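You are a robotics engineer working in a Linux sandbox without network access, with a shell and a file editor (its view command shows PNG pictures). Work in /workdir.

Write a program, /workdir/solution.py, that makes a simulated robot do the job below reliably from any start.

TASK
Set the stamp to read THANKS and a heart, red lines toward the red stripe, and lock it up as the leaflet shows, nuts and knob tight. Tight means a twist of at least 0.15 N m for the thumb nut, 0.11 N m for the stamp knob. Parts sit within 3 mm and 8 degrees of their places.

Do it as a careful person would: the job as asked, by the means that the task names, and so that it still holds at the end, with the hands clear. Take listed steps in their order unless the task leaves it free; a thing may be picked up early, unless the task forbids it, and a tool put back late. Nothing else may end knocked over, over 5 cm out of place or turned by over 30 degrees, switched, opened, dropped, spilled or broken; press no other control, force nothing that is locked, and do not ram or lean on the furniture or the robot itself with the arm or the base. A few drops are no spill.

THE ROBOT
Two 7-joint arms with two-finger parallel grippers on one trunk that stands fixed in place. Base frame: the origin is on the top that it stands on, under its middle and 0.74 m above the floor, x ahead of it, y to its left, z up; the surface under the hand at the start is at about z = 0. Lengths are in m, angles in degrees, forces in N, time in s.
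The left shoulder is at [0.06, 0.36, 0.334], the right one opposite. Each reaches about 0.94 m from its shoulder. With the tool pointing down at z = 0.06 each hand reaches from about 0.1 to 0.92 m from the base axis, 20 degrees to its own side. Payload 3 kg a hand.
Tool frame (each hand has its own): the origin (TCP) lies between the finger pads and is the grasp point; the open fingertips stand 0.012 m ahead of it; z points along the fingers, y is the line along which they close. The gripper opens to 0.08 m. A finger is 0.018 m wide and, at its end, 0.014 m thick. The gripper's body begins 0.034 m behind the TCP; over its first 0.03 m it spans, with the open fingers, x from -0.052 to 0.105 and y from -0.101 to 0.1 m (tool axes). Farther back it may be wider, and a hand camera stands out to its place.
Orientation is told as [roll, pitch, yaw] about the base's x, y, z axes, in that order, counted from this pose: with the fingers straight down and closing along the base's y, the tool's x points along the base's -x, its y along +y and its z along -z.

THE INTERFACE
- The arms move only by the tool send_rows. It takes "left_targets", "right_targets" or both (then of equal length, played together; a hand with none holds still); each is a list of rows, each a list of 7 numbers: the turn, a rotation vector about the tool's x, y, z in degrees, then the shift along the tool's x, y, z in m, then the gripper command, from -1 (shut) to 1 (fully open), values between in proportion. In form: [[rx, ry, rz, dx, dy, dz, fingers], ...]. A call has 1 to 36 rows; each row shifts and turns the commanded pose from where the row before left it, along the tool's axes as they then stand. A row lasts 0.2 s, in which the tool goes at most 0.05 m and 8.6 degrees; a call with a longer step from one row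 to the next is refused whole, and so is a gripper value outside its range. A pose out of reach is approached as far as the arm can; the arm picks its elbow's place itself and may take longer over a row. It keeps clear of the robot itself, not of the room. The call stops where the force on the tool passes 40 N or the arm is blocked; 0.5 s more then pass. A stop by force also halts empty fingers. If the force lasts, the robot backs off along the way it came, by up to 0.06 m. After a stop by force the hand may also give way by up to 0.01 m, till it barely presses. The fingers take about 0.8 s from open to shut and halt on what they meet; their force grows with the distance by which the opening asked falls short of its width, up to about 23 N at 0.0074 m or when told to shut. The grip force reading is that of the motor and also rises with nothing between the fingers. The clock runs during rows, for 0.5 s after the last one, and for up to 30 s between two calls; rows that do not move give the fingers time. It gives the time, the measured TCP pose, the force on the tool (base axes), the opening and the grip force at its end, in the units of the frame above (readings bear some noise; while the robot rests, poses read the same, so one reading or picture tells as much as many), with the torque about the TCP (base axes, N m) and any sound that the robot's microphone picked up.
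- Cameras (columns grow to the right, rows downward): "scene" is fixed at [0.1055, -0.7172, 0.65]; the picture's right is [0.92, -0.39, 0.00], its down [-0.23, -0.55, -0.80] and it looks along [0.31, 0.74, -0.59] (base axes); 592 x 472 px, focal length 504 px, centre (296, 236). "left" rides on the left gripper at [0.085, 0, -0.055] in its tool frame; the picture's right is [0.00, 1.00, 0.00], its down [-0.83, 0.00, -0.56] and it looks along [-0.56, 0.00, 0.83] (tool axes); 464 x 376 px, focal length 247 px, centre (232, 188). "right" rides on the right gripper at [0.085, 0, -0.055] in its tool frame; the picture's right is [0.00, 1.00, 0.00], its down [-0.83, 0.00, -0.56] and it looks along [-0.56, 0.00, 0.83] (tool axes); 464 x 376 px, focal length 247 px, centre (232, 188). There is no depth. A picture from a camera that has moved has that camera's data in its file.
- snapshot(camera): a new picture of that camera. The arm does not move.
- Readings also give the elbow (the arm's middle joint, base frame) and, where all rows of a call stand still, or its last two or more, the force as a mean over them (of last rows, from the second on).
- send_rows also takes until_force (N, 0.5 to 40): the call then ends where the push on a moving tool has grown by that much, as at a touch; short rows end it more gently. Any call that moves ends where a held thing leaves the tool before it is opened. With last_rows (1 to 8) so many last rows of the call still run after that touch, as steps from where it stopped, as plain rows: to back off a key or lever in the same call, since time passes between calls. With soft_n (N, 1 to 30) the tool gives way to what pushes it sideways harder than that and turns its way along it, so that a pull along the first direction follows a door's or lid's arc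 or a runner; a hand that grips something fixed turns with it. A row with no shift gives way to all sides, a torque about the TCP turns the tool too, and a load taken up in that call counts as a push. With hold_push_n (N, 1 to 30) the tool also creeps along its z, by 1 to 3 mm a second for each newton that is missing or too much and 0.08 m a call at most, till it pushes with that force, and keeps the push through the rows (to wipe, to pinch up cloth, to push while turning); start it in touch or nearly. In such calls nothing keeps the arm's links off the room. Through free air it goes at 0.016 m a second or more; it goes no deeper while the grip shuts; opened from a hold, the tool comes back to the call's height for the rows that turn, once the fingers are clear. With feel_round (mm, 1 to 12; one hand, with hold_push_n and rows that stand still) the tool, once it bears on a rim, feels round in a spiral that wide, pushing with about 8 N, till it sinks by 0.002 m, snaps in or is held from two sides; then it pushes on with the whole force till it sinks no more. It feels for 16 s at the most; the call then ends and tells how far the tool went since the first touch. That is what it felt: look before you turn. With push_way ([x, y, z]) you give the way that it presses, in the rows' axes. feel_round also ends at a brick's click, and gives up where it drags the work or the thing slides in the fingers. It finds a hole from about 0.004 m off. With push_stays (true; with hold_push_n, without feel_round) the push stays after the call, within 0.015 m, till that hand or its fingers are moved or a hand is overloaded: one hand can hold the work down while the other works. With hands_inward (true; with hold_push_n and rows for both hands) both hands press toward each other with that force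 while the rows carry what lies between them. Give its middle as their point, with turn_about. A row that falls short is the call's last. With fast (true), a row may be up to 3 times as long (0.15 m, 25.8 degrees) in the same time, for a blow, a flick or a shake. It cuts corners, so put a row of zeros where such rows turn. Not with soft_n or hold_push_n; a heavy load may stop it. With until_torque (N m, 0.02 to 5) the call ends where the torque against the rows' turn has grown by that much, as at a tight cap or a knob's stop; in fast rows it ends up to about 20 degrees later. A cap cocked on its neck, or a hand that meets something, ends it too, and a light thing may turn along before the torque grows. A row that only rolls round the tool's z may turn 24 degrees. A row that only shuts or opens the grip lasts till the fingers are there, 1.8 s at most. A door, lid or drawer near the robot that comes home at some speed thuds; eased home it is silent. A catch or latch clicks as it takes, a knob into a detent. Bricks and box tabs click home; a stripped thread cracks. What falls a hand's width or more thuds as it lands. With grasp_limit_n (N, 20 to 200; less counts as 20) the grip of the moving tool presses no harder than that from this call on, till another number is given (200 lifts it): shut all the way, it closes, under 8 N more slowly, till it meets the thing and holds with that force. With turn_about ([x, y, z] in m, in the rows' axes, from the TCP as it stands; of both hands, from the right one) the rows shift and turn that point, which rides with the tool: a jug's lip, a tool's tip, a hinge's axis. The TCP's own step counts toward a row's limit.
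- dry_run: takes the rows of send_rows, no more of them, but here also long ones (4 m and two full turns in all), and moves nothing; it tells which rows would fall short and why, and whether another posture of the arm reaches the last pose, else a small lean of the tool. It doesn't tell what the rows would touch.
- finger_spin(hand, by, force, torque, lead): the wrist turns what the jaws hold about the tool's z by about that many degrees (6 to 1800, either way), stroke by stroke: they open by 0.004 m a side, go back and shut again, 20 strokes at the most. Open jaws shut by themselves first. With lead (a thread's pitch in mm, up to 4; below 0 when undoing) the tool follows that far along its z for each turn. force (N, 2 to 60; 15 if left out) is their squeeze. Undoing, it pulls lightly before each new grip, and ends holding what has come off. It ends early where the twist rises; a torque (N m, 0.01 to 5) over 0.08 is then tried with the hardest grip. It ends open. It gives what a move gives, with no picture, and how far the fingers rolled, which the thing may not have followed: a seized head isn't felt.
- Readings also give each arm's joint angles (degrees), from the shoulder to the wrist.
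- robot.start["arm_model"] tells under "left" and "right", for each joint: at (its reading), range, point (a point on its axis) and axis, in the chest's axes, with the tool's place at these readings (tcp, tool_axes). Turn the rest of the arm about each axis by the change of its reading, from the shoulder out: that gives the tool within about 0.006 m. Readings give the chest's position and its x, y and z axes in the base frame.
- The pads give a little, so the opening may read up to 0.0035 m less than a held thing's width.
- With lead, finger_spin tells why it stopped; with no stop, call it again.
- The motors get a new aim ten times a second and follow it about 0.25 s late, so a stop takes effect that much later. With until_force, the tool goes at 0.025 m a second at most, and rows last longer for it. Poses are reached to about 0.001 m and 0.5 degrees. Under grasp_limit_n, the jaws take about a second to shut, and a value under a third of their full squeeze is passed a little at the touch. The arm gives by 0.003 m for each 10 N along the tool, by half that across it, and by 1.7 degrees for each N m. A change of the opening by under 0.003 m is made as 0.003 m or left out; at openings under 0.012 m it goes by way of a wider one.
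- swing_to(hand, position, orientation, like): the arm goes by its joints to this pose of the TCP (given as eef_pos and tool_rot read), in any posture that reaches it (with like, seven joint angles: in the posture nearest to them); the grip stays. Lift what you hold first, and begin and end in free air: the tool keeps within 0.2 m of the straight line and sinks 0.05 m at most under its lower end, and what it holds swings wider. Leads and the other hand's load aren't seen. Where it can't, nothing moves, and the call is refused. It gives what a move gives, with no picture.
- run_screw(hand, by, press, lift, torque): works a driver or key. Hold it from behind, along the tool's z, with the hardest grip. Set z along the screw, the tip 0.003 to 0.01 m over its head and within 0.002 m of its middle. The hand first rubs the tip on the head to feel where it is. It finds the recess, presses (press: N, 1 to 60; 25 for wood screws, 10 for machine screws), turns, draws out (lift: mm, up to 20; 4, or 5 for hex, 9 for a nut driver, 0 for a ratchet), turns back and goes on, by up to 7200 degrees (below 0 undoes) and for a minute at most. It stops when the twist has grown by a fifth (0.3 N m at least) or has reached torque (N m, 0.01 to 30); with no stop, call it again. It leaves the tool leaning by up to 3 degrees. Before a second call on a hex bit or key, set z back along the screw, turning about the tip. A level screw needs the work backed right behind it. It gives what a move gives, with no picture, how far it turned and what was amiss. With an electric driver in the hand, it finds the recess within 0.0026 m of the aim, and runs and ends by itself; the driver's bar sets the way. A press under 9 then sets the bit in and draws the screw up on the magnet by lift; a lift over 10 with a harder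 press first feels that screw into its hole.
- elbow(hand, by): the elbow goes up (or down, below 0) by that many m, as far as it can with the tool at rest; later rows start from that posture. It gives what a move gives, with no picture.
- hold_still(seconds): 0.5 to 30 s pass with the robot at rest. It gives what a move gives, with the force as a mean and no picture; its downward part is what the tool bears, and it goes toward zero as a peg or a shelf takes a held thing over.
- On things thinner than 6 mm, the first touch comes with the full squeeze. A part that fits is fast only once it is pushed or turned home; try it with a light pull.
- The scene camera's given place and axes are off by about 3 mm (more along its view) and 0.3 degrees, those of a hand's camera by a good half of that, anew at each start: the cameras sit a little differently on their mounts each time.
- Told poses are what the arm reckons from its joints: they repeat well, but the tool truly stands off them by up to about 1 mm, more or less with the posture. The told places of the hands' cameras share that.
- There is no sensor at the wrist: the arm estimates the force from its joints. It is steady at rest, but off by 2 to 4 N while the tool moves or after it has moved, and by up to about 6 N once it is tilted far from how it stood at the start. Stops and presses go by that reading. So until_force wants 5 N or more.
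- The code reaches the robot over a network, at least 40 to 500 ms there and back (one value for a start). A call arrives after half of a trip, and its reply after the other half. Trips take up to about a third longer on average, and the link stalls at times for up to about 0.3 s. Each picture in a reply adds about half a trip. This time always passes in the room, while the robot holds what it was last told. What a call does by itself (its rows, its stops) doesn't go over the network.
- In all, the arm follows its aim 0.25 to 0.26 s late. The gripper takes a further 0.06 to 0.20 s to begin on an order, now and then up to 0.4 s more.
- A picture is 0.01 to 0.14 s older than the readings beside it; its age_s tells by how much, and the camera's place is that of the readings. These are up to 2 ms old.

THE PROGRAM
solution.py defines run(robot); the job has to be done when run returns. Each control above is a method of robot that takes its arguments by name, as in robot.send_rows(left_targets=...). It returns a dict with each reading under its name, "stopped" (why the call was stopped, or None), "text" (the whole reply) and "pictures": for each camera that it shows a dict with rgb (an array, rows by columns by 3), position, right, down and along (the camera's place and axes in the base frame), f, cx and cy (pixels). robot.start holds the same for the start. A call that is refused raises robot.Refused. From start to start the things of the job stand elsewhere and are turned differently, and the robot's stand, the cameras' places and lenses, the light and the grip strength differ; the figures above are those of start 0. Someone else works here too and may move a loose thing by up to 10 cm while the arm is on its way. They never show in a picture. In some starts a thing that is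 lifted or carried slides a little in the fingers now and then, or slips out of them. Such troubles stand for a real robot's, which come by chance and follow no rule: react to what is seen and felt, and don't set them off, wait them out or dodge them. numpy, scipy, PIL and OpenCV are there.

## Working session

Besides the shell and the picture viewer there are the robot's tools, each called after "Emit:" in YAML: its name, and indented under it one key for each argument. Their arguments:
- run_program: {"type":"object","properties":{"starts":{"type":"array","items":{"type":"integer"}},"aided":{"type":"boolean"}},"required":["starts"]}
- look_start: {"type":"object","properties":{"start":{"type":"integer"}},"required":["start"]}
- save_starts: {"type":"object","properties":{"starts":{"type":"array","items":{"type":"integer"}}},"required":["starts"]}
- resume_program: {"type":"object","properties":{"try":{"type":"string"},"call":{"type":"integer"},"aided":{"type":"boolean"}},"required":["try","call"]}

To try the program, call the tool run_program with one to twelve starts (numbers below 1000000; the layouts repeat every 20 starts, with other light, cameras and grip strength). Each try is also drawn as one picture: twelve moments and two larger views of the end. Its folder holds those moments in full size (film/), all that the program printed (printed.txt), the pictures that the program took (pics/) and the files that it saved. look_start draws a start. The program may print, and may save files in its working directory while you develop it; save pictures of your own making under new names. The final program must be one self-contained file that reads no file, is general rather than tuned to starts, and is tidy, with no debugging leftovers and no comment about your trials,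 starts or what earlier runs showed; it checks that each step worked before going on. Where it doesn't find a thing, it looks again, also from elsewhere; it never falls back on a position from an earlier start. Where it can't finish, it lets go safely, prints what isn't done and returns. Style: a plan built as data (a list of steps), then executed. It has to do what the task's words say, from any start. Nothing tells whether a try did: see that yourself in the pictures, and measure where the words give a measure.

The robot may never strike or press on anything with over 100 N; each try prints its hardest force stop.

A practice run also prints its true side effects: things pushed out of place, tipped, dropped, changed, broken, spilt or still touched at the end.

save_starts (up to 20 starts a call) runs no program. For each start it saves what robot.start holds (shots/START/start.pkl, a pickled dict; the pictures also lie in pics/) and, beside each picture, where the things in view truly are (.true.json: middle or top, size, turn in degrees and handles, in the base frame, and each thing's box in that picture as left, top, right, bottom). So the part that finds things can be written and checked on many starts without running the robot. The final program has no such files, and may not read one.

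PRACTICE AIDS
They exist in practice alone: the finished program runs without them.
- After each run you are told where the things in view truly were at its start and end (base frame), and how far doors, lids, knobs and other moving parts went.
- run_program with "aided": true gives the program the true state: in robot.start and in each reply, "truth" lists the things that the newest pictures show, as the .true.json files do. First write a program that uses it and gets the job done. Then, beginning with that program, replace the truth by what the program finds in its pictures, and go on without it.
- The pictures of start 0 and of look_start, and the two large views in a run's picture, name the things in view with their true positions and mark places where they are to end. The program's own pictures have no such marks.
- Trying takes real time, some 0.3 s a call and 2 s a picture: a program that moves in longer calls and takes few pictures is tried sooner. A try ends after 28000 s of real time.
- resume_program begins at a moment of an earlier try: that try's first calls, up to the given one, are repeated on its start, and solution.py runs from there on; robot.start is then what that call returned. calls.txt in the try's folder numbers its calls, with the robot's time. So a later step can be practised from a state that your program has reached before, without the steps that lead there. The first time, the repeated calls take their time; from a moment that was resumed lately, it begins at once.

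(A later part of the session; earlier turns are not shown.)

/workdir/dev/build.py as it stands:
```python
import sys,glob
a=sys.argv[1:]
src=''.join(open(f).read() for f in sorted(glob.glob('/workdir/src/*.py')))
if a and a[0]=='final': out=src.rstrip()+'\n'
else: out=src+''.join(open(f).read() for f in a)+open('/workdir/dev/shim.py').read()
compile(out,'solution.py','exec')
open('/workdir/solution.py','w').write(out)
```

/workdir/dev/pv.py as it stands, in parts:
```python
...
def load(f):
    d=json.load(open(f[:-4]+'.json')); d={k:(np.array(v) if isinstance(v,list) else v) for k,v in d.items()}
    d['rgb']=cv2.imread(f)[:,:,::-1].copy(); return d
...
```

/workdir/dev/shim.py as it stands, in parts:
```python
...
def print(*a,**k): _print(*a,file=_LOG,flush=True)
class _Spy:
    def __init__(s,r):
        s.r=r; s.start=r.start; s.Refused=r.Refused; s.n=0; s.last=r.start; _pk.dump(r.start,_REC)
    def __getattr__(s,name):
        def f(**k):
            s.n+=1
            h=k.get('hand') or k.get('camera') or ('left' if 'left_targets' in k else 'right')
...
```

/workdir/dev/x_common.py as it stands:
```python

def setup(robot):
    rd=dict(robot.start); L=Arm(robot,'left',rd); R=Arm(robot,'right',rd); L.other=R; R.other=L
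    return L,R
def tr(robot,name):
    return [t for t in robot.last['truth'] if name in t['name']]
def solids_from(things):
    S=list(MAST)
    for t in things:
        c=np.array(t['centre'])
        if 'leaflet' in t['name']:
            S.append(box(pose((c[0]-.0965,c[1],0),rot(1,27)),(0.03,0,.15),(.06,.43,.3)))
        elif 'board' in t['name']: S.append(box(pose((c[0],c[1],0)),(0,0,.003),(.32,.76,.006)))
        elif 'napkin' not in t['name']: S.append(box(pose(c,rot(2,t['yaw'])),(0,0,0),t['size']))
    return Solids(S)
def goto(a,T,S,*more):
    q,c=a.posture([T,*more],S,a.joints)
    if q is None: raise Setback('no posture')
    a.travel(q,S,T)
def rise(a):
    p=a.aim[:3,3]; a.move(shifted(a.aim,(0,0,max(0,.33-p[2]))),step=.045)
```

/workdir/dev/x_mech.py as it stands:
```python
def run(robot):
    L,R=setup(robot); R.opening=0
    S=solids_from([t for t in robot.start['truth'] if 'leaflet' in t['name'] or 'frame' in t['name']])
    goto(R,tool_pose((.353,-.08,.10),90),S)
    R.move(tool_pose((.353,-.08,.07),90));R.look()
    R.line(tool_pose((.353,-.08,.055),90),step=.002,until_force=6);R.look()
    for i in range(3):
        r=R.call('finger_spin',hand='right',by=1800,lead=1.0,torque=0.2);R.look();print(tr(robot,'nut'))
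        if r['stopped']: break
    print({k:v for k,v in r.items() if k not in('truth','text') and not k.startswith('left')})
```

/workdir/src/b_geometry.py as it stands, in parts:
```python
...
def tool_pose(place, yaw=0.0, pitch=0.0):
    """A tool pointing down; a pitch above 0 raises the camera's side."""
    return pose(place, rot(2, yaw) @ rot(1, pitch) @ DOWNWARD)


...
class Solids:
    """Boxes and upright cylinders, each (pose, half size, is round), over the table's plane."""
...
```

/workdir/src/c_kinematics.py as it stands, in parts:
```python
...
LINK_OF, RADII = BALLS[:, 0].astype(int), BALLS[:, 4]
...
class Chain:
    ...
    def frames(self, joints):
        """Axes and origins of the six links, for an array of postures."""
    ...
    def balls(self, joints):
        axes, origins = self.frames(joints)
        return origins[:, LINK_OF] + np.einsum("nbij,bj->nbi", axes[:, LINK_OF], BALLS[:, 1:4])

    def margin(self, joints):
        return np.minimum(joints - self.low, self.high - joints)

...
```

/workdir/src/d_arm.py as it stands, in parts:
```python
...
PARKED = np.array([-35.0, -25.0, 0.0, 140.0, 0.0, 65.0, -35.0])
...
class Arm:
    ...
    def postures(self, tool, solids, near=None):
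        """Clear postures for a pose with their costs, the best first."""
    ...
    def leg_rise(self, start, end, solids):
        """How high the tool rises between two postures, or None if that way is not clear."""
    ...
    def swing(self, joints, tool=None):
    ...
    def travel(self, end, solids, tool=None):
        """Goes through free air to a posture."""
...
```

Emit:
resume_program:
  try: "005_start7"
  call: 107
  aided: true

```text
start 7: the program ran to its end; ended at 111 s after 0 calls; force stops 0; side effects: ls nut1 is still touched; picture: runs/007_start7/film.png
truly, at the start (base frame, m): letter k block middle [0.357, 0.338, 0.021], turned 106.0 degrees; heart block middle [0.314, 0.279, 0.021], turned 158.0 degrees; letter a block middle [0.269, 0.124, 0.021], turned -133.0 degrees; letter s block middle [0.192, -0.043, 0.021], turned -6.0 degrees; letter t block middle [0.446, 0.152, 0.021], turned 157.0 degrees; letter n block middle [0.244, 0.082, 0.021], turned -66.0 degrees; letter h block middle [0.303, -0.016, 0.021], turned 69.0 degrees; locking plate middle [0.398, -0.235, 0.024], turned -90.0 degrees; thumb nut middle [0.35, -0.355, 0.013], turned 136.0 degrees; thumb nut middle [0.307, -0.32, 0.013], turned -86.0 degrees; stamp knob middle [0.341, -0.237, 0.021], turned -87.0 degrees; stamp leaflet middle [0.593, 0.01, 0.133], turned -90.0 degrees; letter e block middle [0.408, 0.191, 0.021], turned -90.0 degrees; stamp frame middle [0.353, 0.01, 0.029], turned -90.0 degrees; stamp parts board middle [0.323, 0.01, 0.008], turned -90.0 degrees; letter r block middle [0.268, 0.315, 0.021], turned 0.0 degrees
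truly, at the end (base frame, m): letter k block middle [0.357, 0.338, 0.021], turned 106.0 degrees; heart block middle [0.314, 0.279, 0.021], turned 158.0 degrees; letter a block middle [0.269, 0.124, 0.021], turned -133.0 degrees; letter s block middle [0.192, -0.043, 0.021], turned -6.0 degrees; letter t block middle [0.446, 0.152, 0.021], turned 157.0 degrees; letter n block middle [0.244, 0.082, 0.021], turned -66.0 degrees; letter h block middle [0.353, 0.01, 0.021], turned 90.0 degrees; locking plate middle [0.353, 0.01, 0.044], turned -90.0 degrees; thumb nut middle [0.35, -0.355, 0.013], turned 136.0 degrees; thumb nut middle [0.307, -0.319, 0.083], turned -86.0 degrees; stamp knob middle [0.331, -0.238, 0.021], turned -151.0 degrees; teal stitched napkin middle [0.286, 0.602, 0.001], its own corners [[0.418, 0.48, 0.001], [0.409, 0.724, 0.002], [0.163, 0.718, 0.001], [0.171, 0.474, 0.003]], 100% lying open; stamp parts board middle [0.323, 0.01, 0.008], turned -90.0 degrees; stamp frame middle [0.352, 0.01, 0.029], turned -90.0 degrees; letter r block middle [0.268, 0.315, 0.021], turned 0.0 degrees; letter e block middle [0.408, 0.191, 0.021], turned -90.0 degrees
CRASH on.py", line 443, in setup
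    rd=dict(robot.start); L=Arm(robot,'left',rd); R=Arm(robot,'right',rd); L.other=R; R.other=L
                            ~~~^^^^^^^^^^^^^^^^^
  File "solution.py", line 241, in __init__
    self.told_mount = inverse(self.tool) @ told_pose(robot.start["pictures"][name])
                                                     ~~~~~~~~~~~~~~~~~~~~~~~^^^^^^
KeyError: 'left'
```

```bash
cd /workdir; d=$(ls -d runs/* | tail -1); cut -c1-700 $d/log.txt; ls $d/pics/*.png | xargs -n1 basename | tr '\n' ' '
```

```text
Traceback (most recent call last):
  File "solution.py", line 504, in run
    try: _run(_Spy(robot))
         ~~~~^^^^^^^^^^^^^
  File "solution.py", line 463, in run
    L,R=setup(robot); R.opening=0
        ~~~~~^^^^^^^
  File "solution.py", line 443, in setup
    rd=dict(robot.start); L=Arm(robot,'left',rd); R=Arm(robot,'right',rd); L.other=R; R.other=L
                            ~~~^^^^^^^^^^^^^^^^^
  File "solution.py", line 241, in __init__
    self.told_mount = inverse(self.tool) @ told_pose(robot.start["pictures"][name])
                                                     ~~~~~~~~~~~~~~~~~~~~~~~^^^^^^
KeyError: 'left'

real time 0.00516057014465332 cpu 0.54053458ls: cannot access 'runs/007_start7/pics/*.png': No such file or directory
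basename: missing operand
Try 'basename --help' for more information.
```

```bash
cd /workdir; python3 - <<'E'
s=open('dev/shim.py').read()
s=s.replace("s.last=r.start; _pk.dump(r.start,_REC)","""s.last=r.start
        if 'left' not in s.start['pictures'] or 'right' not in s.start['pictures']:
            s.start=dict(r.start); s.start.update(r.hold_still(seconds=0.5)); s.start['pictures']={c:r.snapshot(camera=c)['pictures'][c] for c in('left','right','scene')}
        _pk.dump(s.start,_REC)""")
open('dev/shim.py','w').write(s)
E
python3 dev/build.py dev/x_common.py dev/x_mech.py
```

```text
(no output)
```

Emit:
resume_program:
  try: "005_start7"
  call: 107
  aided: true

```text
start 7: the program ran to its end; ended at 116 s after 12 calls; force stops 0; side effects: ls nut1 is still touched; picture: runs/008_start7/film.png
truly, at the start (base frame, m): letter k block middle [0.357, 0.338, 0.021], turned 106.0 degrees; heart block middle [0.314, 0.279, 0.021], turned 158.0 degrees; letter a block middle [0.269, 0.124, 0.021], turned -133.0 degrees; letter s block middle [0.192, -0.043, 0.021], turned -6.0 degrees; letter t block middle [0.446, 0.152, 0.021], turned 157.0 degrees; letter n block middle [0.244, 0.082, 0.021], turned -66.0 degrees; letter h block middle [0.303, -0.016, 0.021], turned 69.0 degrees; locking plate middle [0.398, -0.235, 0.024], turned -90.0 degrees; thumb nut middle [0.35, -0.355, 0.013], turned 136.0 degrees; thumb nut middle [0.307, -0.32, 0.013], turned -86.0 degrees; stamp knob middle [0.341, -0.237, 0.021], turned -87.0 degrees; stamp leaflet middle [0.593, 0.01, 0.133], turned -90.0 degrees; letter e block middle [0.408, 0.191, 0.021], turned -90.0 degrees; stamp frame middle [0.353, 0.01, 0.029], turned -90.0 degrees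; stamp parts board middle [0.323, 0.01, 0.008], turned -90.0 degrees; letter r block middle [0.268, 0.315, 0.021], turned 0.0 degrees
truly, at the end (base frame, m): letter k block middle [0.357, 0.338, 0.021], turned 106.0 degrees; heart block middle [0.314, 0.279, 0.021], turned 158.0 degrees; letter a block middle [0.269, 0.124, 0.021], turned -133.0 degrees; letter s block middle [0.192, -0.043, 0.021], turned -6.0 degrees; letter t block middle [0.446, 0.152, 0.021], turned 157.0 degrees; letter n block middle [0.244, 0.082, 0.021], turned -66.0 degrees; letter h block middle [0.353, 0.01, 0.021], turned 90.0 degrees; locking plate middle [0.353, 0.01, 0.044], turned -90.0 degrees; thumb nut middle [0.326, -0.255, 0.156], turned -59.0 degrees; stamp knob middle [0.331, -0.238, 0.021], turned -151.0 degrees; stamp frame middle [0.352, 0.01, 0.029], turned -90.0 degrees; stamp parts board middle [0.323, 0.01, 0.008], turned -90.0 degrees; teal stitched napkin middle [0.286, 0.602, 0.001], its own corners [[0.418, 0.48, 0.001], [0.409, 0.724, 0.002], [0.163, 0.718, 0.001], [0.171, 0.474, 0.003]], 100% lying open; letter r block middle [0.268, 0.315, 0.021], turned 0.0 degrees; stamp leaflet middle [0.593, 0.01, 0.133], turned -90.0 degrees; letter e block middle [0.408, 0.191, 0.021], turned -90.0 degrees
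CRASH y(robot))
         ~~~~^^^^^^^^^^^^^
  File "solution.py", line 465, in run
    goto(R,tool_pose((.353,-.08,.10),90),S)
    ~~~~^^^^^^^^^^^^^^^^^^^^^^^^^^^^^^^^^^^
  File "solution.py", line 459, in goto
    a.travel(q,S,T)
    ~~~~~~~~^^^^^^^
  File "solution.py", line 426, in travel
    raise Setback(f"the {self.name} arm finds no clear way")
<run_path>.Setback: the right arm finds no clear way
```

```bash
cd /workdir; d=$(ls -d runs/* | tail -1); cut -c1-700 $d/log.txt; ls $d/pics/*.png | xargs -n1 basename | tr '\n' ' '
```

```text
  #1 swing_to right REFUSED it found no way there; nothing moved [ 0.353 -0.08   0.1  ] [ 48.   5.  -4. 155.   1.  20. -47.]
  #2 swing_to right REFUSED it found no way there; nothing moved [ 0.357 -0.194  0.124] [ 58.  -9. -41. 169. -62.   8.  13.]
  #3 swing_to r t114 [0.3197,-0.2596,0.1061] [-4.1,-13.1,71.6] F[-1.8,-0.3,0.3] w0.0229 J[58,4,-62,164,-115,-16,43] dJ3  
  #4 swing_to right REFUSED it found no way there; nothing moved [ 0.357 -0.194  0.124] [ 58.  -9. -41. 169. -62.   8.  13.]
  #5 swing_to r t115 [0.3222,-0.2595,0.1343] [-5.7,-18.7,77.4] F[-0.9,1.0,-1.8] w0.0229 J[57,-3,-64,163,-126,-19,44] dJ2  
  #6 swing_to right REFUSED it found no way there; nothing moved [ 0.353 -0.08   0.13 ] [ 48.  -0.  -4. 156.   0.  24. -47.]
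  #7 swing_to r t116 [0.3249,-0.2587,0.1636] [-8.3,-23.1,86.1] F[-2.0,1.9,-0.6] w0.0229 J[53,-8,-62,160,-134,-23,44] dJ0  
  #8 swing_to right REFUSED it found no way there; nothing moved [ 0.368 -0.161  0.166] [ 54. -15. -36. 169. -59.   5.  -1.]
Traceback (most recent call last):
  File "solution.py", line 507, in run
    try: _run(_Spy(robot))
         ~~~~^^^^^^^^^^^^^
  File "solution.py", line 465, in run
    goto(R,tool_pose((.353,-.08,.10),90),S)
    ~~~~^^^^^^^^^^^^^^^^^^^^^^^^^^^^^^^^^^^
  File "solution.py", line 459, in goto
    a.travel(q,S,T)
    ~~~~~~~~^^^^^^^
  File "solution.py", line 426, in travel
    raise Setback(f"the {self.name} arm finds no clear way")
<run_path>.Setback: the right arm finds no clear way

real time 10.689086675643921 cpu 0.6313406
129_left.png 130_right.png 131_scene.png 
```

```bash
cd /workdir; cat > dev/x_swing.py <<'E'
def run(robot):
    L,R=setup(robot)
    S=solids_from(robot.start['truth'])
    rng=np.random.default_rng(int(abs(L.aim[0,3])*1e4))
    for a in (L,R): rise(a); a.travel(PARKED,S)
    for a in (L,R):
        sg=1 if a is L else -1
        n=0
        for it in range(3000):
            if n>=45: break
            p=(rng.uniform(.16,.45),sg*rng.uniform(-.1,.48),rng.uniform(.10,.16))
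            T=tool_pose(p,rng.uniform(-180,180))
            Q,c=a.postures(T,S)
            if not len(Q): continue
            k=rng.integers(max(1,(c<c[0]+1.0).sum())); q=Q[k]
            if a.leg_rise(a.joints,q,S) is None: continue
            n+=1
            try: a.swing(q,T)
            except robot.Refused: pass
            except Setback as e: print(e); 
        try: a.travel(PARKED,S)
        except Setback as e: print(e); return
E
python3 dev/build.py dev/x_common.py dev/x_swing.py
cat > dev/rec.py <<'E'
import pickle,glob,cv2,numpy as np
def read(d):
    f=open(d+'/rec.pkl','rb'); out=[]
    start=pickle.load(f)
    while True:
        try: n,k,r=pickle.load(f)
        except Exception: break
        if isinstance(r,dict) and r.get('pictures'):
            for p in r['pictures'].values(): p['rgb']=cv2.imdecode(p['rgb'],cv2.IMREAD_UNCHANGED)
        out.append((n,k,r))
    return start,out
SRC=''.join(open(f).read() for f in sorted(glob.glob('/workdir/src/*.py')))
class Fake:
    class Refused(Exception): pass
    def __init__(s,start): s.start=start
E
```

```text
(no output)
```

Emit:
run_program:
  starts: [1,4,6,13]
  aided: true

```text
start 1: the program ran to its end; ended at 368 s after 99 calls; force stops 0; side effects: none; picture: runs/009_start1/film.png
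truly, at the start (base frame, m): letter k block middle [0.288, 0.146, 0.021], turned -100.0 degrees; heart block middle [0.26, 0.02, 0.021], turned 122.0 degrees; letter a block middle [0.328, 0.404, 0.015], turned -180.0 degrees; letter s block middle [0.192, -0.013, 0.021], turned -11.0 degrees; letter t block middle [0.313, 0.235, 0.021], turned 60.0 degrees; letter n block middle [0.297, 0.024, 0.021], turned 18.0 degrees; letter h block middle [0.183, 0.05, 0.021], turned -63.0 degrees; locking plate middle [0.372, -0.225, 0.02], turned -89.0 degrees; thumb nut middle [0.447, -0.248, 0.013], turned -129.0 degrees; thumb nut middle [0.299, -0.189, 0.013], turned -179.0 degrees; stamp knob middle [0.312, -0.313, 0.021], turned 132.0 degrees; stamp leaflet middle [0.593, 0.01, 0.133], turned -90.0 degrees; letter e block middle [0.408, 0.191, 0.021], turned -90.0 degrees; letter r block middle [0.268, 0.315, 0.021], turned 0.0 degrees
truly, at the end (base frame, m): letter k block middle [0.288, 0.146, 0.021], turned -100.0 degrees; heart block middle [0.26, 0.02, 0.021], turned 122.0 degrees; letter a block middle [0.328, 0.404, 0.015], turned -180.0 degrees; letter s block middle [0.192, -0.013, 0.021], turned -11.0 degrees; letter t block middle [0.313, 0.235, 0.021], turned 60.0 degrees; letter n block middle [0.297, 0.024, 0.021], turned 18.0 degrees; letter h block middle [0.183, 0.05, 0.021], turned -63.0 degrees; locking plate middle [0.372, -0.225, 0.02], turned -89.0 degrees; thumb nut middle [0.447, -0.248, 0.013], turned -129.0 degrees; thumb nut middle [0.299, -0.189, 0.013], turned -179.0 degrees; stamp knob middle [0.312, -0.313, 0.021], turned 132.0 degrees; teal stitched napkin middle [0.286, 0.602, 0.001], its own corners [[0.418, 0.48, 0.001],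 [0.409, 0.724, 0.002], [0.163, 0.718, 0.001], [0.171, 0.474, 0.003]], 100% lying open

start 4: the program ran to its end; ended at 367 s after 96 calls; force stops 0; side effects: none; picture: runs/009_start4/film.png
truly, at the start (base frame, m): letter k block middle [0.412, 0.338, 0.021], turned -75.0 degrees; heart block middle [0.212, 0.219, 0.021], turned -142.0 degrees; letter a block middle [0.289, 0.339, 0.021], turned -38.0 degrees; letter s block middle [0.294, 0.083, 0.021], turned 24.0 degrees; letter t block middle [0.461, -0.028, 0.021], turned -152.0 degrees; letter n block middle [0.198, 0.035, 0.021], turned -98.0 degrees; letter h block middle [0.172, -0.025, 0.021], turned 80.0 degrees; locking plate middle [0.428, -0.338, 0.022], turned 34.0 degrees; thumb nut middle [0.278, -0.225, 0.013], turned -90.0 degrees; thumb nut middle [0.298, -0.294, 0.013], turned -12.0 degrees; stamp knob middle [0.278, -0.355, 0.028], turned -90.0 degrees; stamp leaflet middle [0.593, -0.04, 0.133], turned -90.0 degrees; letter e block middle [0.408, 0.141, 0.021], turned -90.0 degrees; letter r block middle [0.268, 0.265, 0.021], turned 0.0 degrees; stamp frame middle [0.353, -0.04, 0.029], turned -90.0 degrees
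truly, at the end (base frame, m): letter k block middle [0.412, 0.338, 0.021], turned -75.0 degrees; heart block middle [0.212, 0.219, 0.021], turned -142.0 degrees; letter a block middle [0.289, 0.339, 0.021], turned -38.0 degrees; letter s block middle [0.294, 0.083, 0.021], turned 24.0 degrees; letter t block middle [0.461, -0.028, 0.021], turned -152.0 degrees; letter n block middle [0.198, 0.035, 0.021], turned -98.0 degrees; letter h block middle [0.172, -0.025, 0.021], turned 80.0 degrees; locking plate middle [0.428, -0.338, 0.022], turned 34.0 degrees; thumb nut middle [0.278, -0.225, 0.013], turned -90.0 degrees; thumb nut middle [0.298, -0.294, 0.013], turned -12.0 degrees; stamp knob middle [0.278, -0.355, 0.028], turned -90.0 degrees; teal stitched napkin middle [0.286, 0.552, 0.001], its own corners [[0.418, 0.43, 0.001], [0.409, 0.674, 0.002], [0.163, 0.668, 0.001], [0.171, 0.424, 0.003]], 100% lying open

start 6: the program ran to its end; ended at 379 s after 98 calls; force stops 0; side effects: none; picture: runs/009_start6/film.png
truly, at the start (base frame, m): letter k block middle [0.191, 0.083, 0.021], turned -87.0 degrees; heart block middle [0.371, 0.193, 0.021], turned 29.0 degrees; letter a block middle [0.29, 0.122, 0.021], turned -74.0 degrees; letter s block middle [0.21, -0.066, 0.021], turned 176.0 degrees; letter t block middle [0.422, 0.009, 0.021], turned -149.0 degrees; letter n block middle [0.197, 0.199, 0.021], turned 81.0 degrees; letter h block middle [0.301, 0.371, 0.015], turned -61.0 degrees; locking plate middle [0.429, -0.374, 0.014], turned -110.0 degrees; thumb nut middle [0.315, -0.302, 0.013], turned -2.0 degrees; thumb nut middle [0.275, -0.243, 0.013], turned -38.0 degrees; stamp knob middle [0.329, -0.37, 0.021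], turned -118.0 degrees; stamp leaflet middle [0.593, -0.04, 0.133], turned -90.0 degrees; letter e block middle [0.408, 0.141, 0.021], turned -90.0 degrees; stamp frame middle [0.353, -0.04, 0.029], turned -90.0 degrees; letter r block middle [0.268, 0.265, 0.021], turned 0.0 degrees; stamp parts board middle [0.323, -0.04, 0.008], turned -90.0 degrees
truly, at the end (base frame, m): letter k block middle [0.191, 0.083, 0.021], turned -87.0 degrees; heart block middle [0.371, 0.193, 0.021], turned 29.0 degrees; letter a block middle [0.29, 0.122, 0.021], turned -74.0 degrees; letter s block middle [0.21, -0.066, 0.021], turned 176.0 degrees; letter t block middle [0.422, 0.009, 0.021], turned -149.0 degrees; letter n block middle [0.197, 0.199, 0.021], turned 81.0 degrees; letter h block middle [0.301, 0.371, 0.015], turned -61.0 degrees; locking plate middle [0.429, -0.374, 0.014], turned -110.0 degrees; thumb nut middle [0.315, -0.302, 0.013], turned -2.0 degrees; thumb nut middle [0.275, -0.243, 0.013], turned -38.0 degrees; stamp knob middle [0.329, -0.37, 0.021], turned -118.0 degrees; teal stitched napkin middle [0.286, 0.552, 0.001], its own corners [[0.418, 0.43, 0.001], [0.409, 0.674, 0.002], [0.162, 0.668, 0.001], [0.171, 0.424, 0.003]], 100% lying open

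start 13: the program ran to its end; ended at 343 s after 98 calls; force stops 0; side effects: none; picture: runs/009_start13/film.png
truly, at the start (base frame, m): letter k block middle [0.358, 0.354, 0.015], turned -78.0 degrees; heart block middle [0.284, 0.072, 0.021], turned -11.0 degrees; letter a block middle [0.398, 0.283, 0.021], turned 79.0 degrees; letter s block middle [0.293, -0.004, 0.021], turned -158.0 degrees; letter t block middle [0.323, 0.086, 0.021], turned -159.0 degrees; letter n block middle [0.3, 0.191, 0.021], turned -54.0 degrees; letter h block middle [0.205, 0.026, 0.021], turned 84.0 degrees; locking plate middle [0.413, -0.391, 0.014], turned 31.0 degrees; thumb nut middle [0.297, -0.297, 0.013], turned -170.0 degrees; thumb nut middle [0.432, -0.294, 0.013], turned 19.0 degrees; stamp knob middle [0.28, -0.182, 0.021], turned 178.0 degrees; stamp leaflet middle [0.601, -0.024, 0.133], turned -90.0 degrees; letter e block middle [0.408, 0.141, 0.021], turned -90.0 degrees; letter r block middle [0.268, 0.265, 0.021], turned 0.0 degrees; stamp frame middle [0.353, -0.04, 0.029], turned -90.0 degrees; stamp parts board middle [0.323, -0.04, 0.008], turned -90.0 degrees
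truly, at the end (base frame, m): letter k block middle [0.358, 0.354, 0.015], turned -78.0 degrees; heart block middle [0.284, 0.072, 0.021], turned -11.0 degrees; letter a block middle [0.398, 0.283, 0.021], turned 79.0 degrees; letter s block middle [0.293, -0.004, 0.021], turned -158.0 degrees; letter t block middle [0.323, 0.086, 0.021], turned -159.0 degrees; letter n block middle [0.244, 0.118, 0.021], turned 0.0 degrees; letter h block middle [0.205, 0.026, 0.021], turned 84.0 degrees; locking plate middle [0.413, -0.391, 0.014], turned 31.0 degrees; thumb nut middle [0.297, -0.297, 0.013], turned -170.0 degrees; thumb nut middle [0.432, -0.294, 0.013], turned 19.0 degrees; stamp knob middle [0.28, -0.182, 0.021], turned 178.0 degrees; teal stitched napkin middle [0.286, 0.552, 0.001], its own corners [[0.418, 0.43, 0.001], [0.409, 0.674, 0.002], [0.163, 0.668, 0.001], [0.171, 0.424, 0.003]], 100% lying open
```

```bash
cd /workdir; cat > dev/t_swing.py <<'E'
import sys;sys.path.insert(0,'/workdir/dev')
from rec import *
exec(SRC);exec(open('dev/x_common.py').read())
np.set_printoptions(precision=3,suppress=True,linewidth=200)
rows=[];msgs=[]
for d in sorted(glob.glob(sys.argv[1])):
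    st,calls=read(d);L,R=setup(Fake(st));S=Solids([])
    for n,k,r in calls:
        if n=='swing_to':
            a=L if k['hand']=='left' else R
            q0,q1=a.joints,np.array(k['like']);J=np.linspace(q0,q1,40)
            ax,o=(p[:,5] for p in a.chain.frames(J))
            sl=np.linspace(o[0],o[-1],40)
            b=a.chain.balls(J);e,ro=LINK_OF>2,LINK_OF<2
            D=np.linalg.norm(b[:,e,None]-b[:,None,ro],axis=-1)-RADII[e,None]-RADII[ro]
            ok=not isinstance(r,str)
            dj=np.abs(np.array(r[a.name+'_joint angles'])-q1).max() if ok else -1
            rows.append([ok,np.linalg.norm(o-sl,axis=1).max(),min(o[0,2],o[-1,2])-o[:,2].min(),np.degrees(np.arccos(-ax[:,2,2].max())),D.min(),D[-1].min(),q1[3],a.chain.margin(q1).min(),np.abs(q1-q0).max(),dj,(r['clock']-a.readings['clock']) if ok else 0])
            if not ok: msgs.append(r)
        if isinstance(r,dict): L.readings.update(r)
rows=np.array(rows,float);np.save('sw.npy',rows)
import collections;print(collections.Counter(msgs),len(rows))
names='dev sink tilt selfmin selfend j4 margin span dj time'.split()
for i,nm in enumerate(names):
    print(nm,'ok',np.percentile(rows[rows[:,0]==1,i+1],[0,10,50,90,97,100]),'ref',np.percentile(rows[rows[:,0]==0,i+1],[0,10,50,90,100]))
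print(rows[rows[:,0]==0][:25,1:9])
E
python3 dev/t_swing.py 'runs/009*'; tail -qn2 runs/009*/log.txt | cut -c1-200
```

```text
Counter({'it found no way there; nothing moved': 37}) 383
dev ok [0.001 0.008 0.046 0.141 0.155 0.16 ] ref [0.005 0.019 0.086 0.143 0.16 ]
sink ok [0.    0.    0.    0.015 0.029 0.035] ref [0.    0.    0.    0.014 0.029]
tilt ok [ 0.035  0.515  5.109 28.932 33.235 70.699] ref [ 0.718  2.452 15.461 30.568 52.719]
selfmin ok [0.009 0.059 0.096 0.16  0.16  0.16 ] ref [0.006 0.008 0.064 0.091 0.109]
selfend ok [0.013 0.069 0.127 0.16  0.16  0.16 ] ref [0.007 0.009 0.064 0.091 0.109]
j4 ok [117.082 138.939 157.4   168.943 171.001 171.851] ref [160.044 164.625 167.456 171.543 171.875]
margin ok [ 2.003  3.423 14.    34.    40.197 56.918] ref [ 2.125  2.293  5.256  7.485 10.958]
span ok [ 10.9    48.827 127.173 224.5   255.34  292.4  ] ref [ 61.674  84.392 161.362 208.972 254.5  ]
dj ok [ 0.1    0.508  1.869  4.717  6.943 11.965] ref [-1. -1. -1. -1. -1.]
time ok [1.1 2.2 4.2 6.3 6.9 7.7] ref [0. 0. 0. 0. 0.]
[[  0.146   0.     30.391   0.071   0.073 170.207   3.793 205.887]
 [  0.081   0.029  19.332   0.067   0.067 171.283   2.717  89.585]
 [  0.137   0.     23.72    0.008   0.008 171.852   2.148 144.788]
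 [  0.041   0.     12.448   0.075   0.075 169.829   4.171 110.7  ]
 [  0.137   0.003  27.77    0.007   0.007 167.234   6.766 168.399]
 [  0.045   0.013   7.693   0.077   0.077 169.27    4.73   87.542]
 [  0.021   0.015   4.552   0.089   0.089 167.019   6.981  87.3  ]
 [  0.13    0.009  20.086   0.009   0.009 164.861   2.349 254.5  ]
 [  0.12    0.006  18.219   0.009   0.009 168.377   5.623 138.5  ]
 [  0.055   0.005  13.275   0.009   0.009 166.136   5.256 136.8  ]
 [  0.005   0.      0.85    0.082   0.082 168.298   5.702 194.8  ]
 [  0.125   0.     28.033   0.032   0.032 170.078   3.922 161.362]
 [  0.021   0.      1.733   0.064   0.064 171.875   2.125 182.4  ]
 [  0.02    0.      3.691   0.086   0.09  166.826   7.174  75.6  ]
 [  0.138   0.     28.833   0.011   0.011 165.972   2.209 168.877]
 [  0.034   0.006   2.191   0.099   0.099 165.128   8.872 213.6  ]
 [  0.081   0.     22.585   0.066   0.066 171.547   2.453  80.031]
 [  0.138   0.     26.377   0.007   0.007 168.693   5.307 229.9  ]
 [  0.152   0.003  31.129   0.012   0.012 167.594   6.406 178.607]
 [  0.042   0.      2.853   0.09    0.09  166.785   7.215 171.6  ]
 [  0.128   0.003  30.834   0.047   0.047 165.36    6.965 172.507]
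 [  0.042   0.      0.718   0.066   0.066 171.54    2.46   61.674]
 [  0.012   0.      2.625   0.006   0.011 171.176   2.824 145.8  ]
 [  0.158   0.021  52.719   0.077   0.077 169.301   4.699 220.745]
 [  0.138   0.     31.826   0.013   0.013 167.456   6.544 185.3  ]]
  #99 swing_to r t368 [0.3974,-0.5961,0.3607] [0.0,0.1,-0.1] F[-1.2,0.7,0.9] w0.0801 J[-34,-25,-1,140,-1,65,-34] dJ2  
real time 309.1991653442383 cpu 1.862945378
  #98 swing_to r t342 [0.3978,-0.5967,0.3605] [0.0,0.2,0.1] F[0.0,0.7,-1.1] w0.08 J[-34,-25,-1,140,-1,65,-35] dJ1  
real time 282.3810784816742 cpu 1.84379674
  #96 swing_to r t367 [0.3976,-0.5962,0.3607] [0.2,0.0,-0.4] F[-0.1,-1.1,-0.3] w0.08 J[-33,-25,-2,140,0,65,-34] dJ2  
real time 311.016419172287 cpu 1.889379999
  #98 swing_to r t379 [0.3976,-0.5967,0.3614] [0.3,0.2,0.0] F[-0.8,1.3,0.6] w0.08 J[-34,-25,-1,140,0,65,-35] dJ1  
real time 308.7215037345886 cpu 2.020052429
```

```bash
cd /workdir; ls; wc -l src/*.py dev/*.py
```

```text
dev
pics
runs
shots
show_truth.py
solution.py
src
start0
sw.npy
v.png
v2.png
   15 src/a_head.py
  105 src/b_geometry.py
  101 src/c_kinematics.py
  206 src/d_arm.py
   13 src/e_view.py
   21 dev/base0.py
   41 dev/base1.py
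    7 dev/build.py
   17 dev/kin0.py
   17 dev/mont.py
   18 dev/pv.py
   15 dev/rec.py
   39 dev/shim.py
   21 dev/t_kin.py
   26 dev/t_swing.py
   21 dev/x_common.py
   10 dev/x_mech.py
   22 dev/x_swing.py
  715 total
```

```bash
cd /workdir; cat src/a_head.py src/b_geometry.py src/c_kinematics.py
```

```text
"""Sets a letter stamp to THANKS and a heart and locks it up.

The hand cameras find the parts, which are then fitted with models of their edges.
Every part is moved by the same means: choose an arm and a grip that are clear at both
ends, look again from close by, take it, measure it in the fingers, seat it, check it.
Lengths are in m; poses are 4 x 4 matrices in the base frame.
"""
import itertools
from dataclasses import dataclass, field

import cv2
import numpy as np
from scipy import ndimage
from scipy.spatial.transform import Rotation


# ---------------------------------------------------------------- geometry

UP = np.array([0.0, 0.0, 1.0])
DOWNWARD = np.diag([-1.0, 1.0, -1.0])


def rot(axis, degrees):
    """Rotation matrices about the axis 0, 1 or 2, for one angle or an array of them."""
    a = np.radians(degrees)
    i, j = (axis + 1) % 3, (axis + 2) % 3
    m = np.zeros(np.shape(a) + (3, 3))
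    m[..., axis, axis] = 1
    m[..., i, i] = m[..., j, j] = np.cos(a)
    m[..., j, i] = np.sin(a)
    m[..., i, j] = -np.sin(a)
    return m


def pose(place=(0, 0, 0), turn=None):
    m = np.eye(4)
    m[:3, 3] = place
    if turn is not None:
        m[:3, :3] = turn
    return m


def inverse(m):
    return pose(-m[:3, :3].T @ m[:3, 3], m[:3, :3].T)


def apply(m, points):
    return np.asarray(points) @ m[:3, :3].T + m[:3, 3]


def shifted(m, by):
    return pose(m[:3, 3] + by, m[:3, :3])


def nudged(m, step):
    """The pose after a shift and a turn about its own origin, both in base axes."""
    return pose(m[:3, 3] + step[:3], Rotation.from_rotvec(step[3:]).as_matrix() @ m[:3, :3])


def unit(v):
    return v / np.maximum(np.linalg.norm(v, axis=-1, keepdims=True), 1e-12)


def angle(a, b):
    return float(np.degrees(np.arccos(np.clip(unit(a) @ unit(b), -1, 1))))


def gap(a, b):
    """Distance and angle between two poses."""
    turn = Rotation.from_matrix(a[:3, :3].T @ b[:3, :3]).magnitude()
    return float(np.linalg.norm(a[:3, 3] - b[:3, 3])), float(np.degrees(turn))


def heading(v):
    return float(np.degrees(np.arctan2(v[1], v[0])))


def wrap(degrees, low=-180.0):
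    return (degrees - low) % 360 + low


def tool_pose(place, yaw=0.0, pitch=0.0):
    """A tool pointing down; a pitch above 0 raises the camera's side."""
    return pose(place, rot(2, yaw) @ rot(1, pitch) @ DOWNWARD)


def lattice(low, high, step):
    """Points on the faces of a box."""
    axes = [np.linspace(a, b, max(2, int(np.ceil((b - a) / step)) + 1)) for a, b in zip(low, high)]
    points = np.array(list(itertools.product(*axes)))
    return points[(np.isclose(points, low) | np.isclose(points, high)).any(1)]


class Solids:
    """Boxes and upright cylinders, each (pose, half size, is round), over the table's plane."""

    def __init__(self, solids):
        self.items = list(solids)

    def distance(self, points, reach=0.05):
        """Distance of each point from the nearest solid; exact where it is under the reach."""
        flat = points.reshape(-1, 3)
        nearest = flat[:, 2].copy()
        low, high = flat.min(0) - reach, flat.max(0) + reach
        for at, half, is_round in self.items:
            extent = np.abs(at[:3, :3]) @ half
            if (at[:3, 3] + extent < low).any() or (at[:3, 3] - extent > high).any():
                continue
            local = np.abs((flat - at[:3, 3]) @ at[:3, :3])
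            if is_round:
                local[:, 0], local[:, 1] = np.hypot(local[:, 0], local[:, 1]), 0
            over = local - half
            outside = np.linalg.norm(np.maximum(over, 0), axis=1)
            nearest = np.minimum(nearest, outside + np.minimum(over.max(1), 0))
        return nearest.reshape(points.shape[:-1])


def box(at, centre, size, is_round=False):
    return at @ pose(centre), np.array(size) / 2, is_round


# ---------------------------------------------------------------- the arms' build

UPPER_ARM = np.array([0.0825, 0.0, 0.316])
FOREARM = np.array([-0.0825, 0.0, 0.384])
WRIST_TO_TCP = np.array([-0.088, 0.0, 0.207])
FINGER_TIP = 0.012
HAND_BODY = np.vstack([
    lattice((-0.021, -0.101, -0.06), (0.021, 0.101, -0.034), 0.012),
    lattice((-0.032, -0.101, -0.11), (0.032, 0.101, -0.06), 0.025),
    lattice((0.03, -0.008, -0.075), (0.07, 0.008, -0.055), 0.015),
    lattice((0.068, -0.016, -0.08), (0.105, 0.016, -0.042), 0.012)])
FINGER = np.vstack([
    lattice((-0.009, 0.0, -0.008), (0.009, 0.014, FINGER_TIP), 0.005),
    lattice((-0.01, 0.004, -0.022), (0.01, 0.02, -0.012), 0.01),
    lattice((-0.011, 0.008, -0.034), (0.011, 0.027, -0.026), 0.01)])
# Balls that cover the links: (link, x, y, z, radius); link 0 is the foot, 5 the hand.
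BALLS = np.array(
    [(0, 0, 0, z, r) for z, r in ((-0.29, 0.095), (-0.2, 0.07), (-0.1, 0.07), (0, 0.085))]
    + [(1, 0, 0, 0.11, 0.06), (1, 0, 0, 0.21, 0.06), (1, 0.0825, 0, 0.316, 0.085)]
    + [(2, -0.0825, 0, z, 0.06) for z in (0.1, 0.19)]
    + [(3, 0, 0, -0.09, 0.06), (3, 0, 0, 0, 0.075)]
    + [(4, -0.088, 0, z, 0.052) for z in (0.0, 0.065)]
    + [(5, 0, y, -0.072, 0.036) for y in (-0.075, -0.0375, 0, 0.0375, 0.075)]
    + [(5, 0.087, 0, -0.06, 0.024)])
LINK_OF, RADII = BALLS[:, 0].astype(int), BALLS[:, 4]
MAST = [box(np.eye(4), (0.0, 0.0, 0.5), (0.12, 0.12, 1.0))]


def hand_points(opening):
    finger = FINGER + (0, opening / 2, 0)
    return np.vstack([finger, finger * (1, -1, 1), HAND_BODY])


class Chain:
    """Forward and inverse kinematics of one arm, in the joint angles that it reads."""

    def __init__(self, model, chest):
        self.shoulder = np.array(model["point"][0]) + chest
        self.low, self.high = np.array(model["range"]).T
        side = np.sign(model["axis"][0][2])
        self.signs = np.array([side, 1, side, 1, side, 1, side])

    def frames(self, joints):
        """Axes and origins of the six links, for an array of postures."""
        q = np.atleast_2d(joints) * self.signs
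        upper = rot(2, q[:, 0]) @ rot(1, q[:, 1]) @ rot(2, q[:, 2])
        fore = upper @ rot(1, q[:, 3])
        rolled = fore @ rot(2, q[:, 4])
        wrist = rolled @ rot(1, q[:, 5])
        root = np.broadcast_to(self.shoulder, (len(q), 3))
        elbow = root + upper @ UPPER_ARM
        centre = elbow + fore @ FOREARM
        axes = [rot(2, q[:, 0]), upper, fore, rolled, wrist, wrist @ rot(2, q[:, 6])]
        origins = [root, root, elbow, centre, centre, centre + wrist @ WRIST_TO_TCP]
        return np.stack(axes, 1), np.stack(origins, 1)

    def tool(self, joints):
        axes, origins = self.frames(joints)
        return pose(origins[0, 5], axes[0, 5])

    def balls(self, joints):
        axes, origins = self.frames(joints)
        return origins[:, LINK_OF] + np.einsum("nbij,bj->nbi", axes[:, LINK_OF], BALLS[:, 1:4])

    def margin(self, joints):
        return np.minimum(joints - self.low, self.high - joints)

    def solve(self, tool):
        """The postures that reach a pose, one family for each angle of the last joint."""
        q7 = np.arange(self.low[6] + 2, self.high[6], 2.0) * self.signs[6]
        wrist = tool[:3, :3] @ rot(2, -q7)
        line = tool[:3, 3] - wrist @ WRIST_TO_TCP - self.shoulder
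        a, b = np.linalg.norm(UPPER_ARM), np.linalg.norm(FOREARM)
        cosine = ((line ** 2).sum(1) - a * a - b * b) / (2 * a * b)
        q4 = np.degrees(np.arccos(np.clip(cosine, -1, 1))) + angle(UPPER_ARM, FOREARM)
        u = rot(1, -q4) @ UPPER_ARM + FOREARM
        w = np.einsum("nji,nj->ni", wrist, line)
        sine = -w[:, 1] / u[:, 0]
        real = (np.abs(cosine) < 1) & (np.abs(sine) < 1)
        q4, q7, u, w, wrist = q4[real], q7[real], u[real], w[real], wrist[real]
        found = []
        first = np.degrees(np.arcsin(sine[real]))
        for q5 in (first, 180 - first):
            q6 = np.degrees(np.arctan2(u[:, 0] * np.cos(np.radians(q5)), u[:, 2])
                            - np.arctan2(w[:, 0], w[:, 2]))
            m = wrist @ rot(1, -q6) @ rot(2, -q5) @ rot(1, -q4)
            q1 = np.degrees(np.arctan2(m[:, 1, 2], m[:, 0, 2]))
            q2 = np.degrees(np.arccos(np.clip(m[:, 2, 2], -1, 1)))
            q3 = np.degrees(np.arctan2(m[:, 2, 1], -m[:, 2, 0]))
            found.append(np.stack([q1, q2, q3, q4, q5, q6, q7], 1))
            found.append(np.stack([q1 + 180, -q2, q3 + 180, q4, q5, q6, q7], 1))
        joints = wrap(np.vstack(found) * self.signs, self.low)
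        return joints[self.margin(joints).min(1) > 2]

    def strain(self, joints):
        """How awkward postures are: near the joints' ends, or wound up."""
        tight = np.maximum(0, 1 - self.margin(joints) / (20, 20, 20, 12, 20, 20, 25)) ** 2
        wound = (joints[:, [0, 2, 4]] / (200, 110, 100)) ** 2
        return 3 * tight.sum(1) + wound.sum(1) + 2 * (joints[:, 3] < 45)
```

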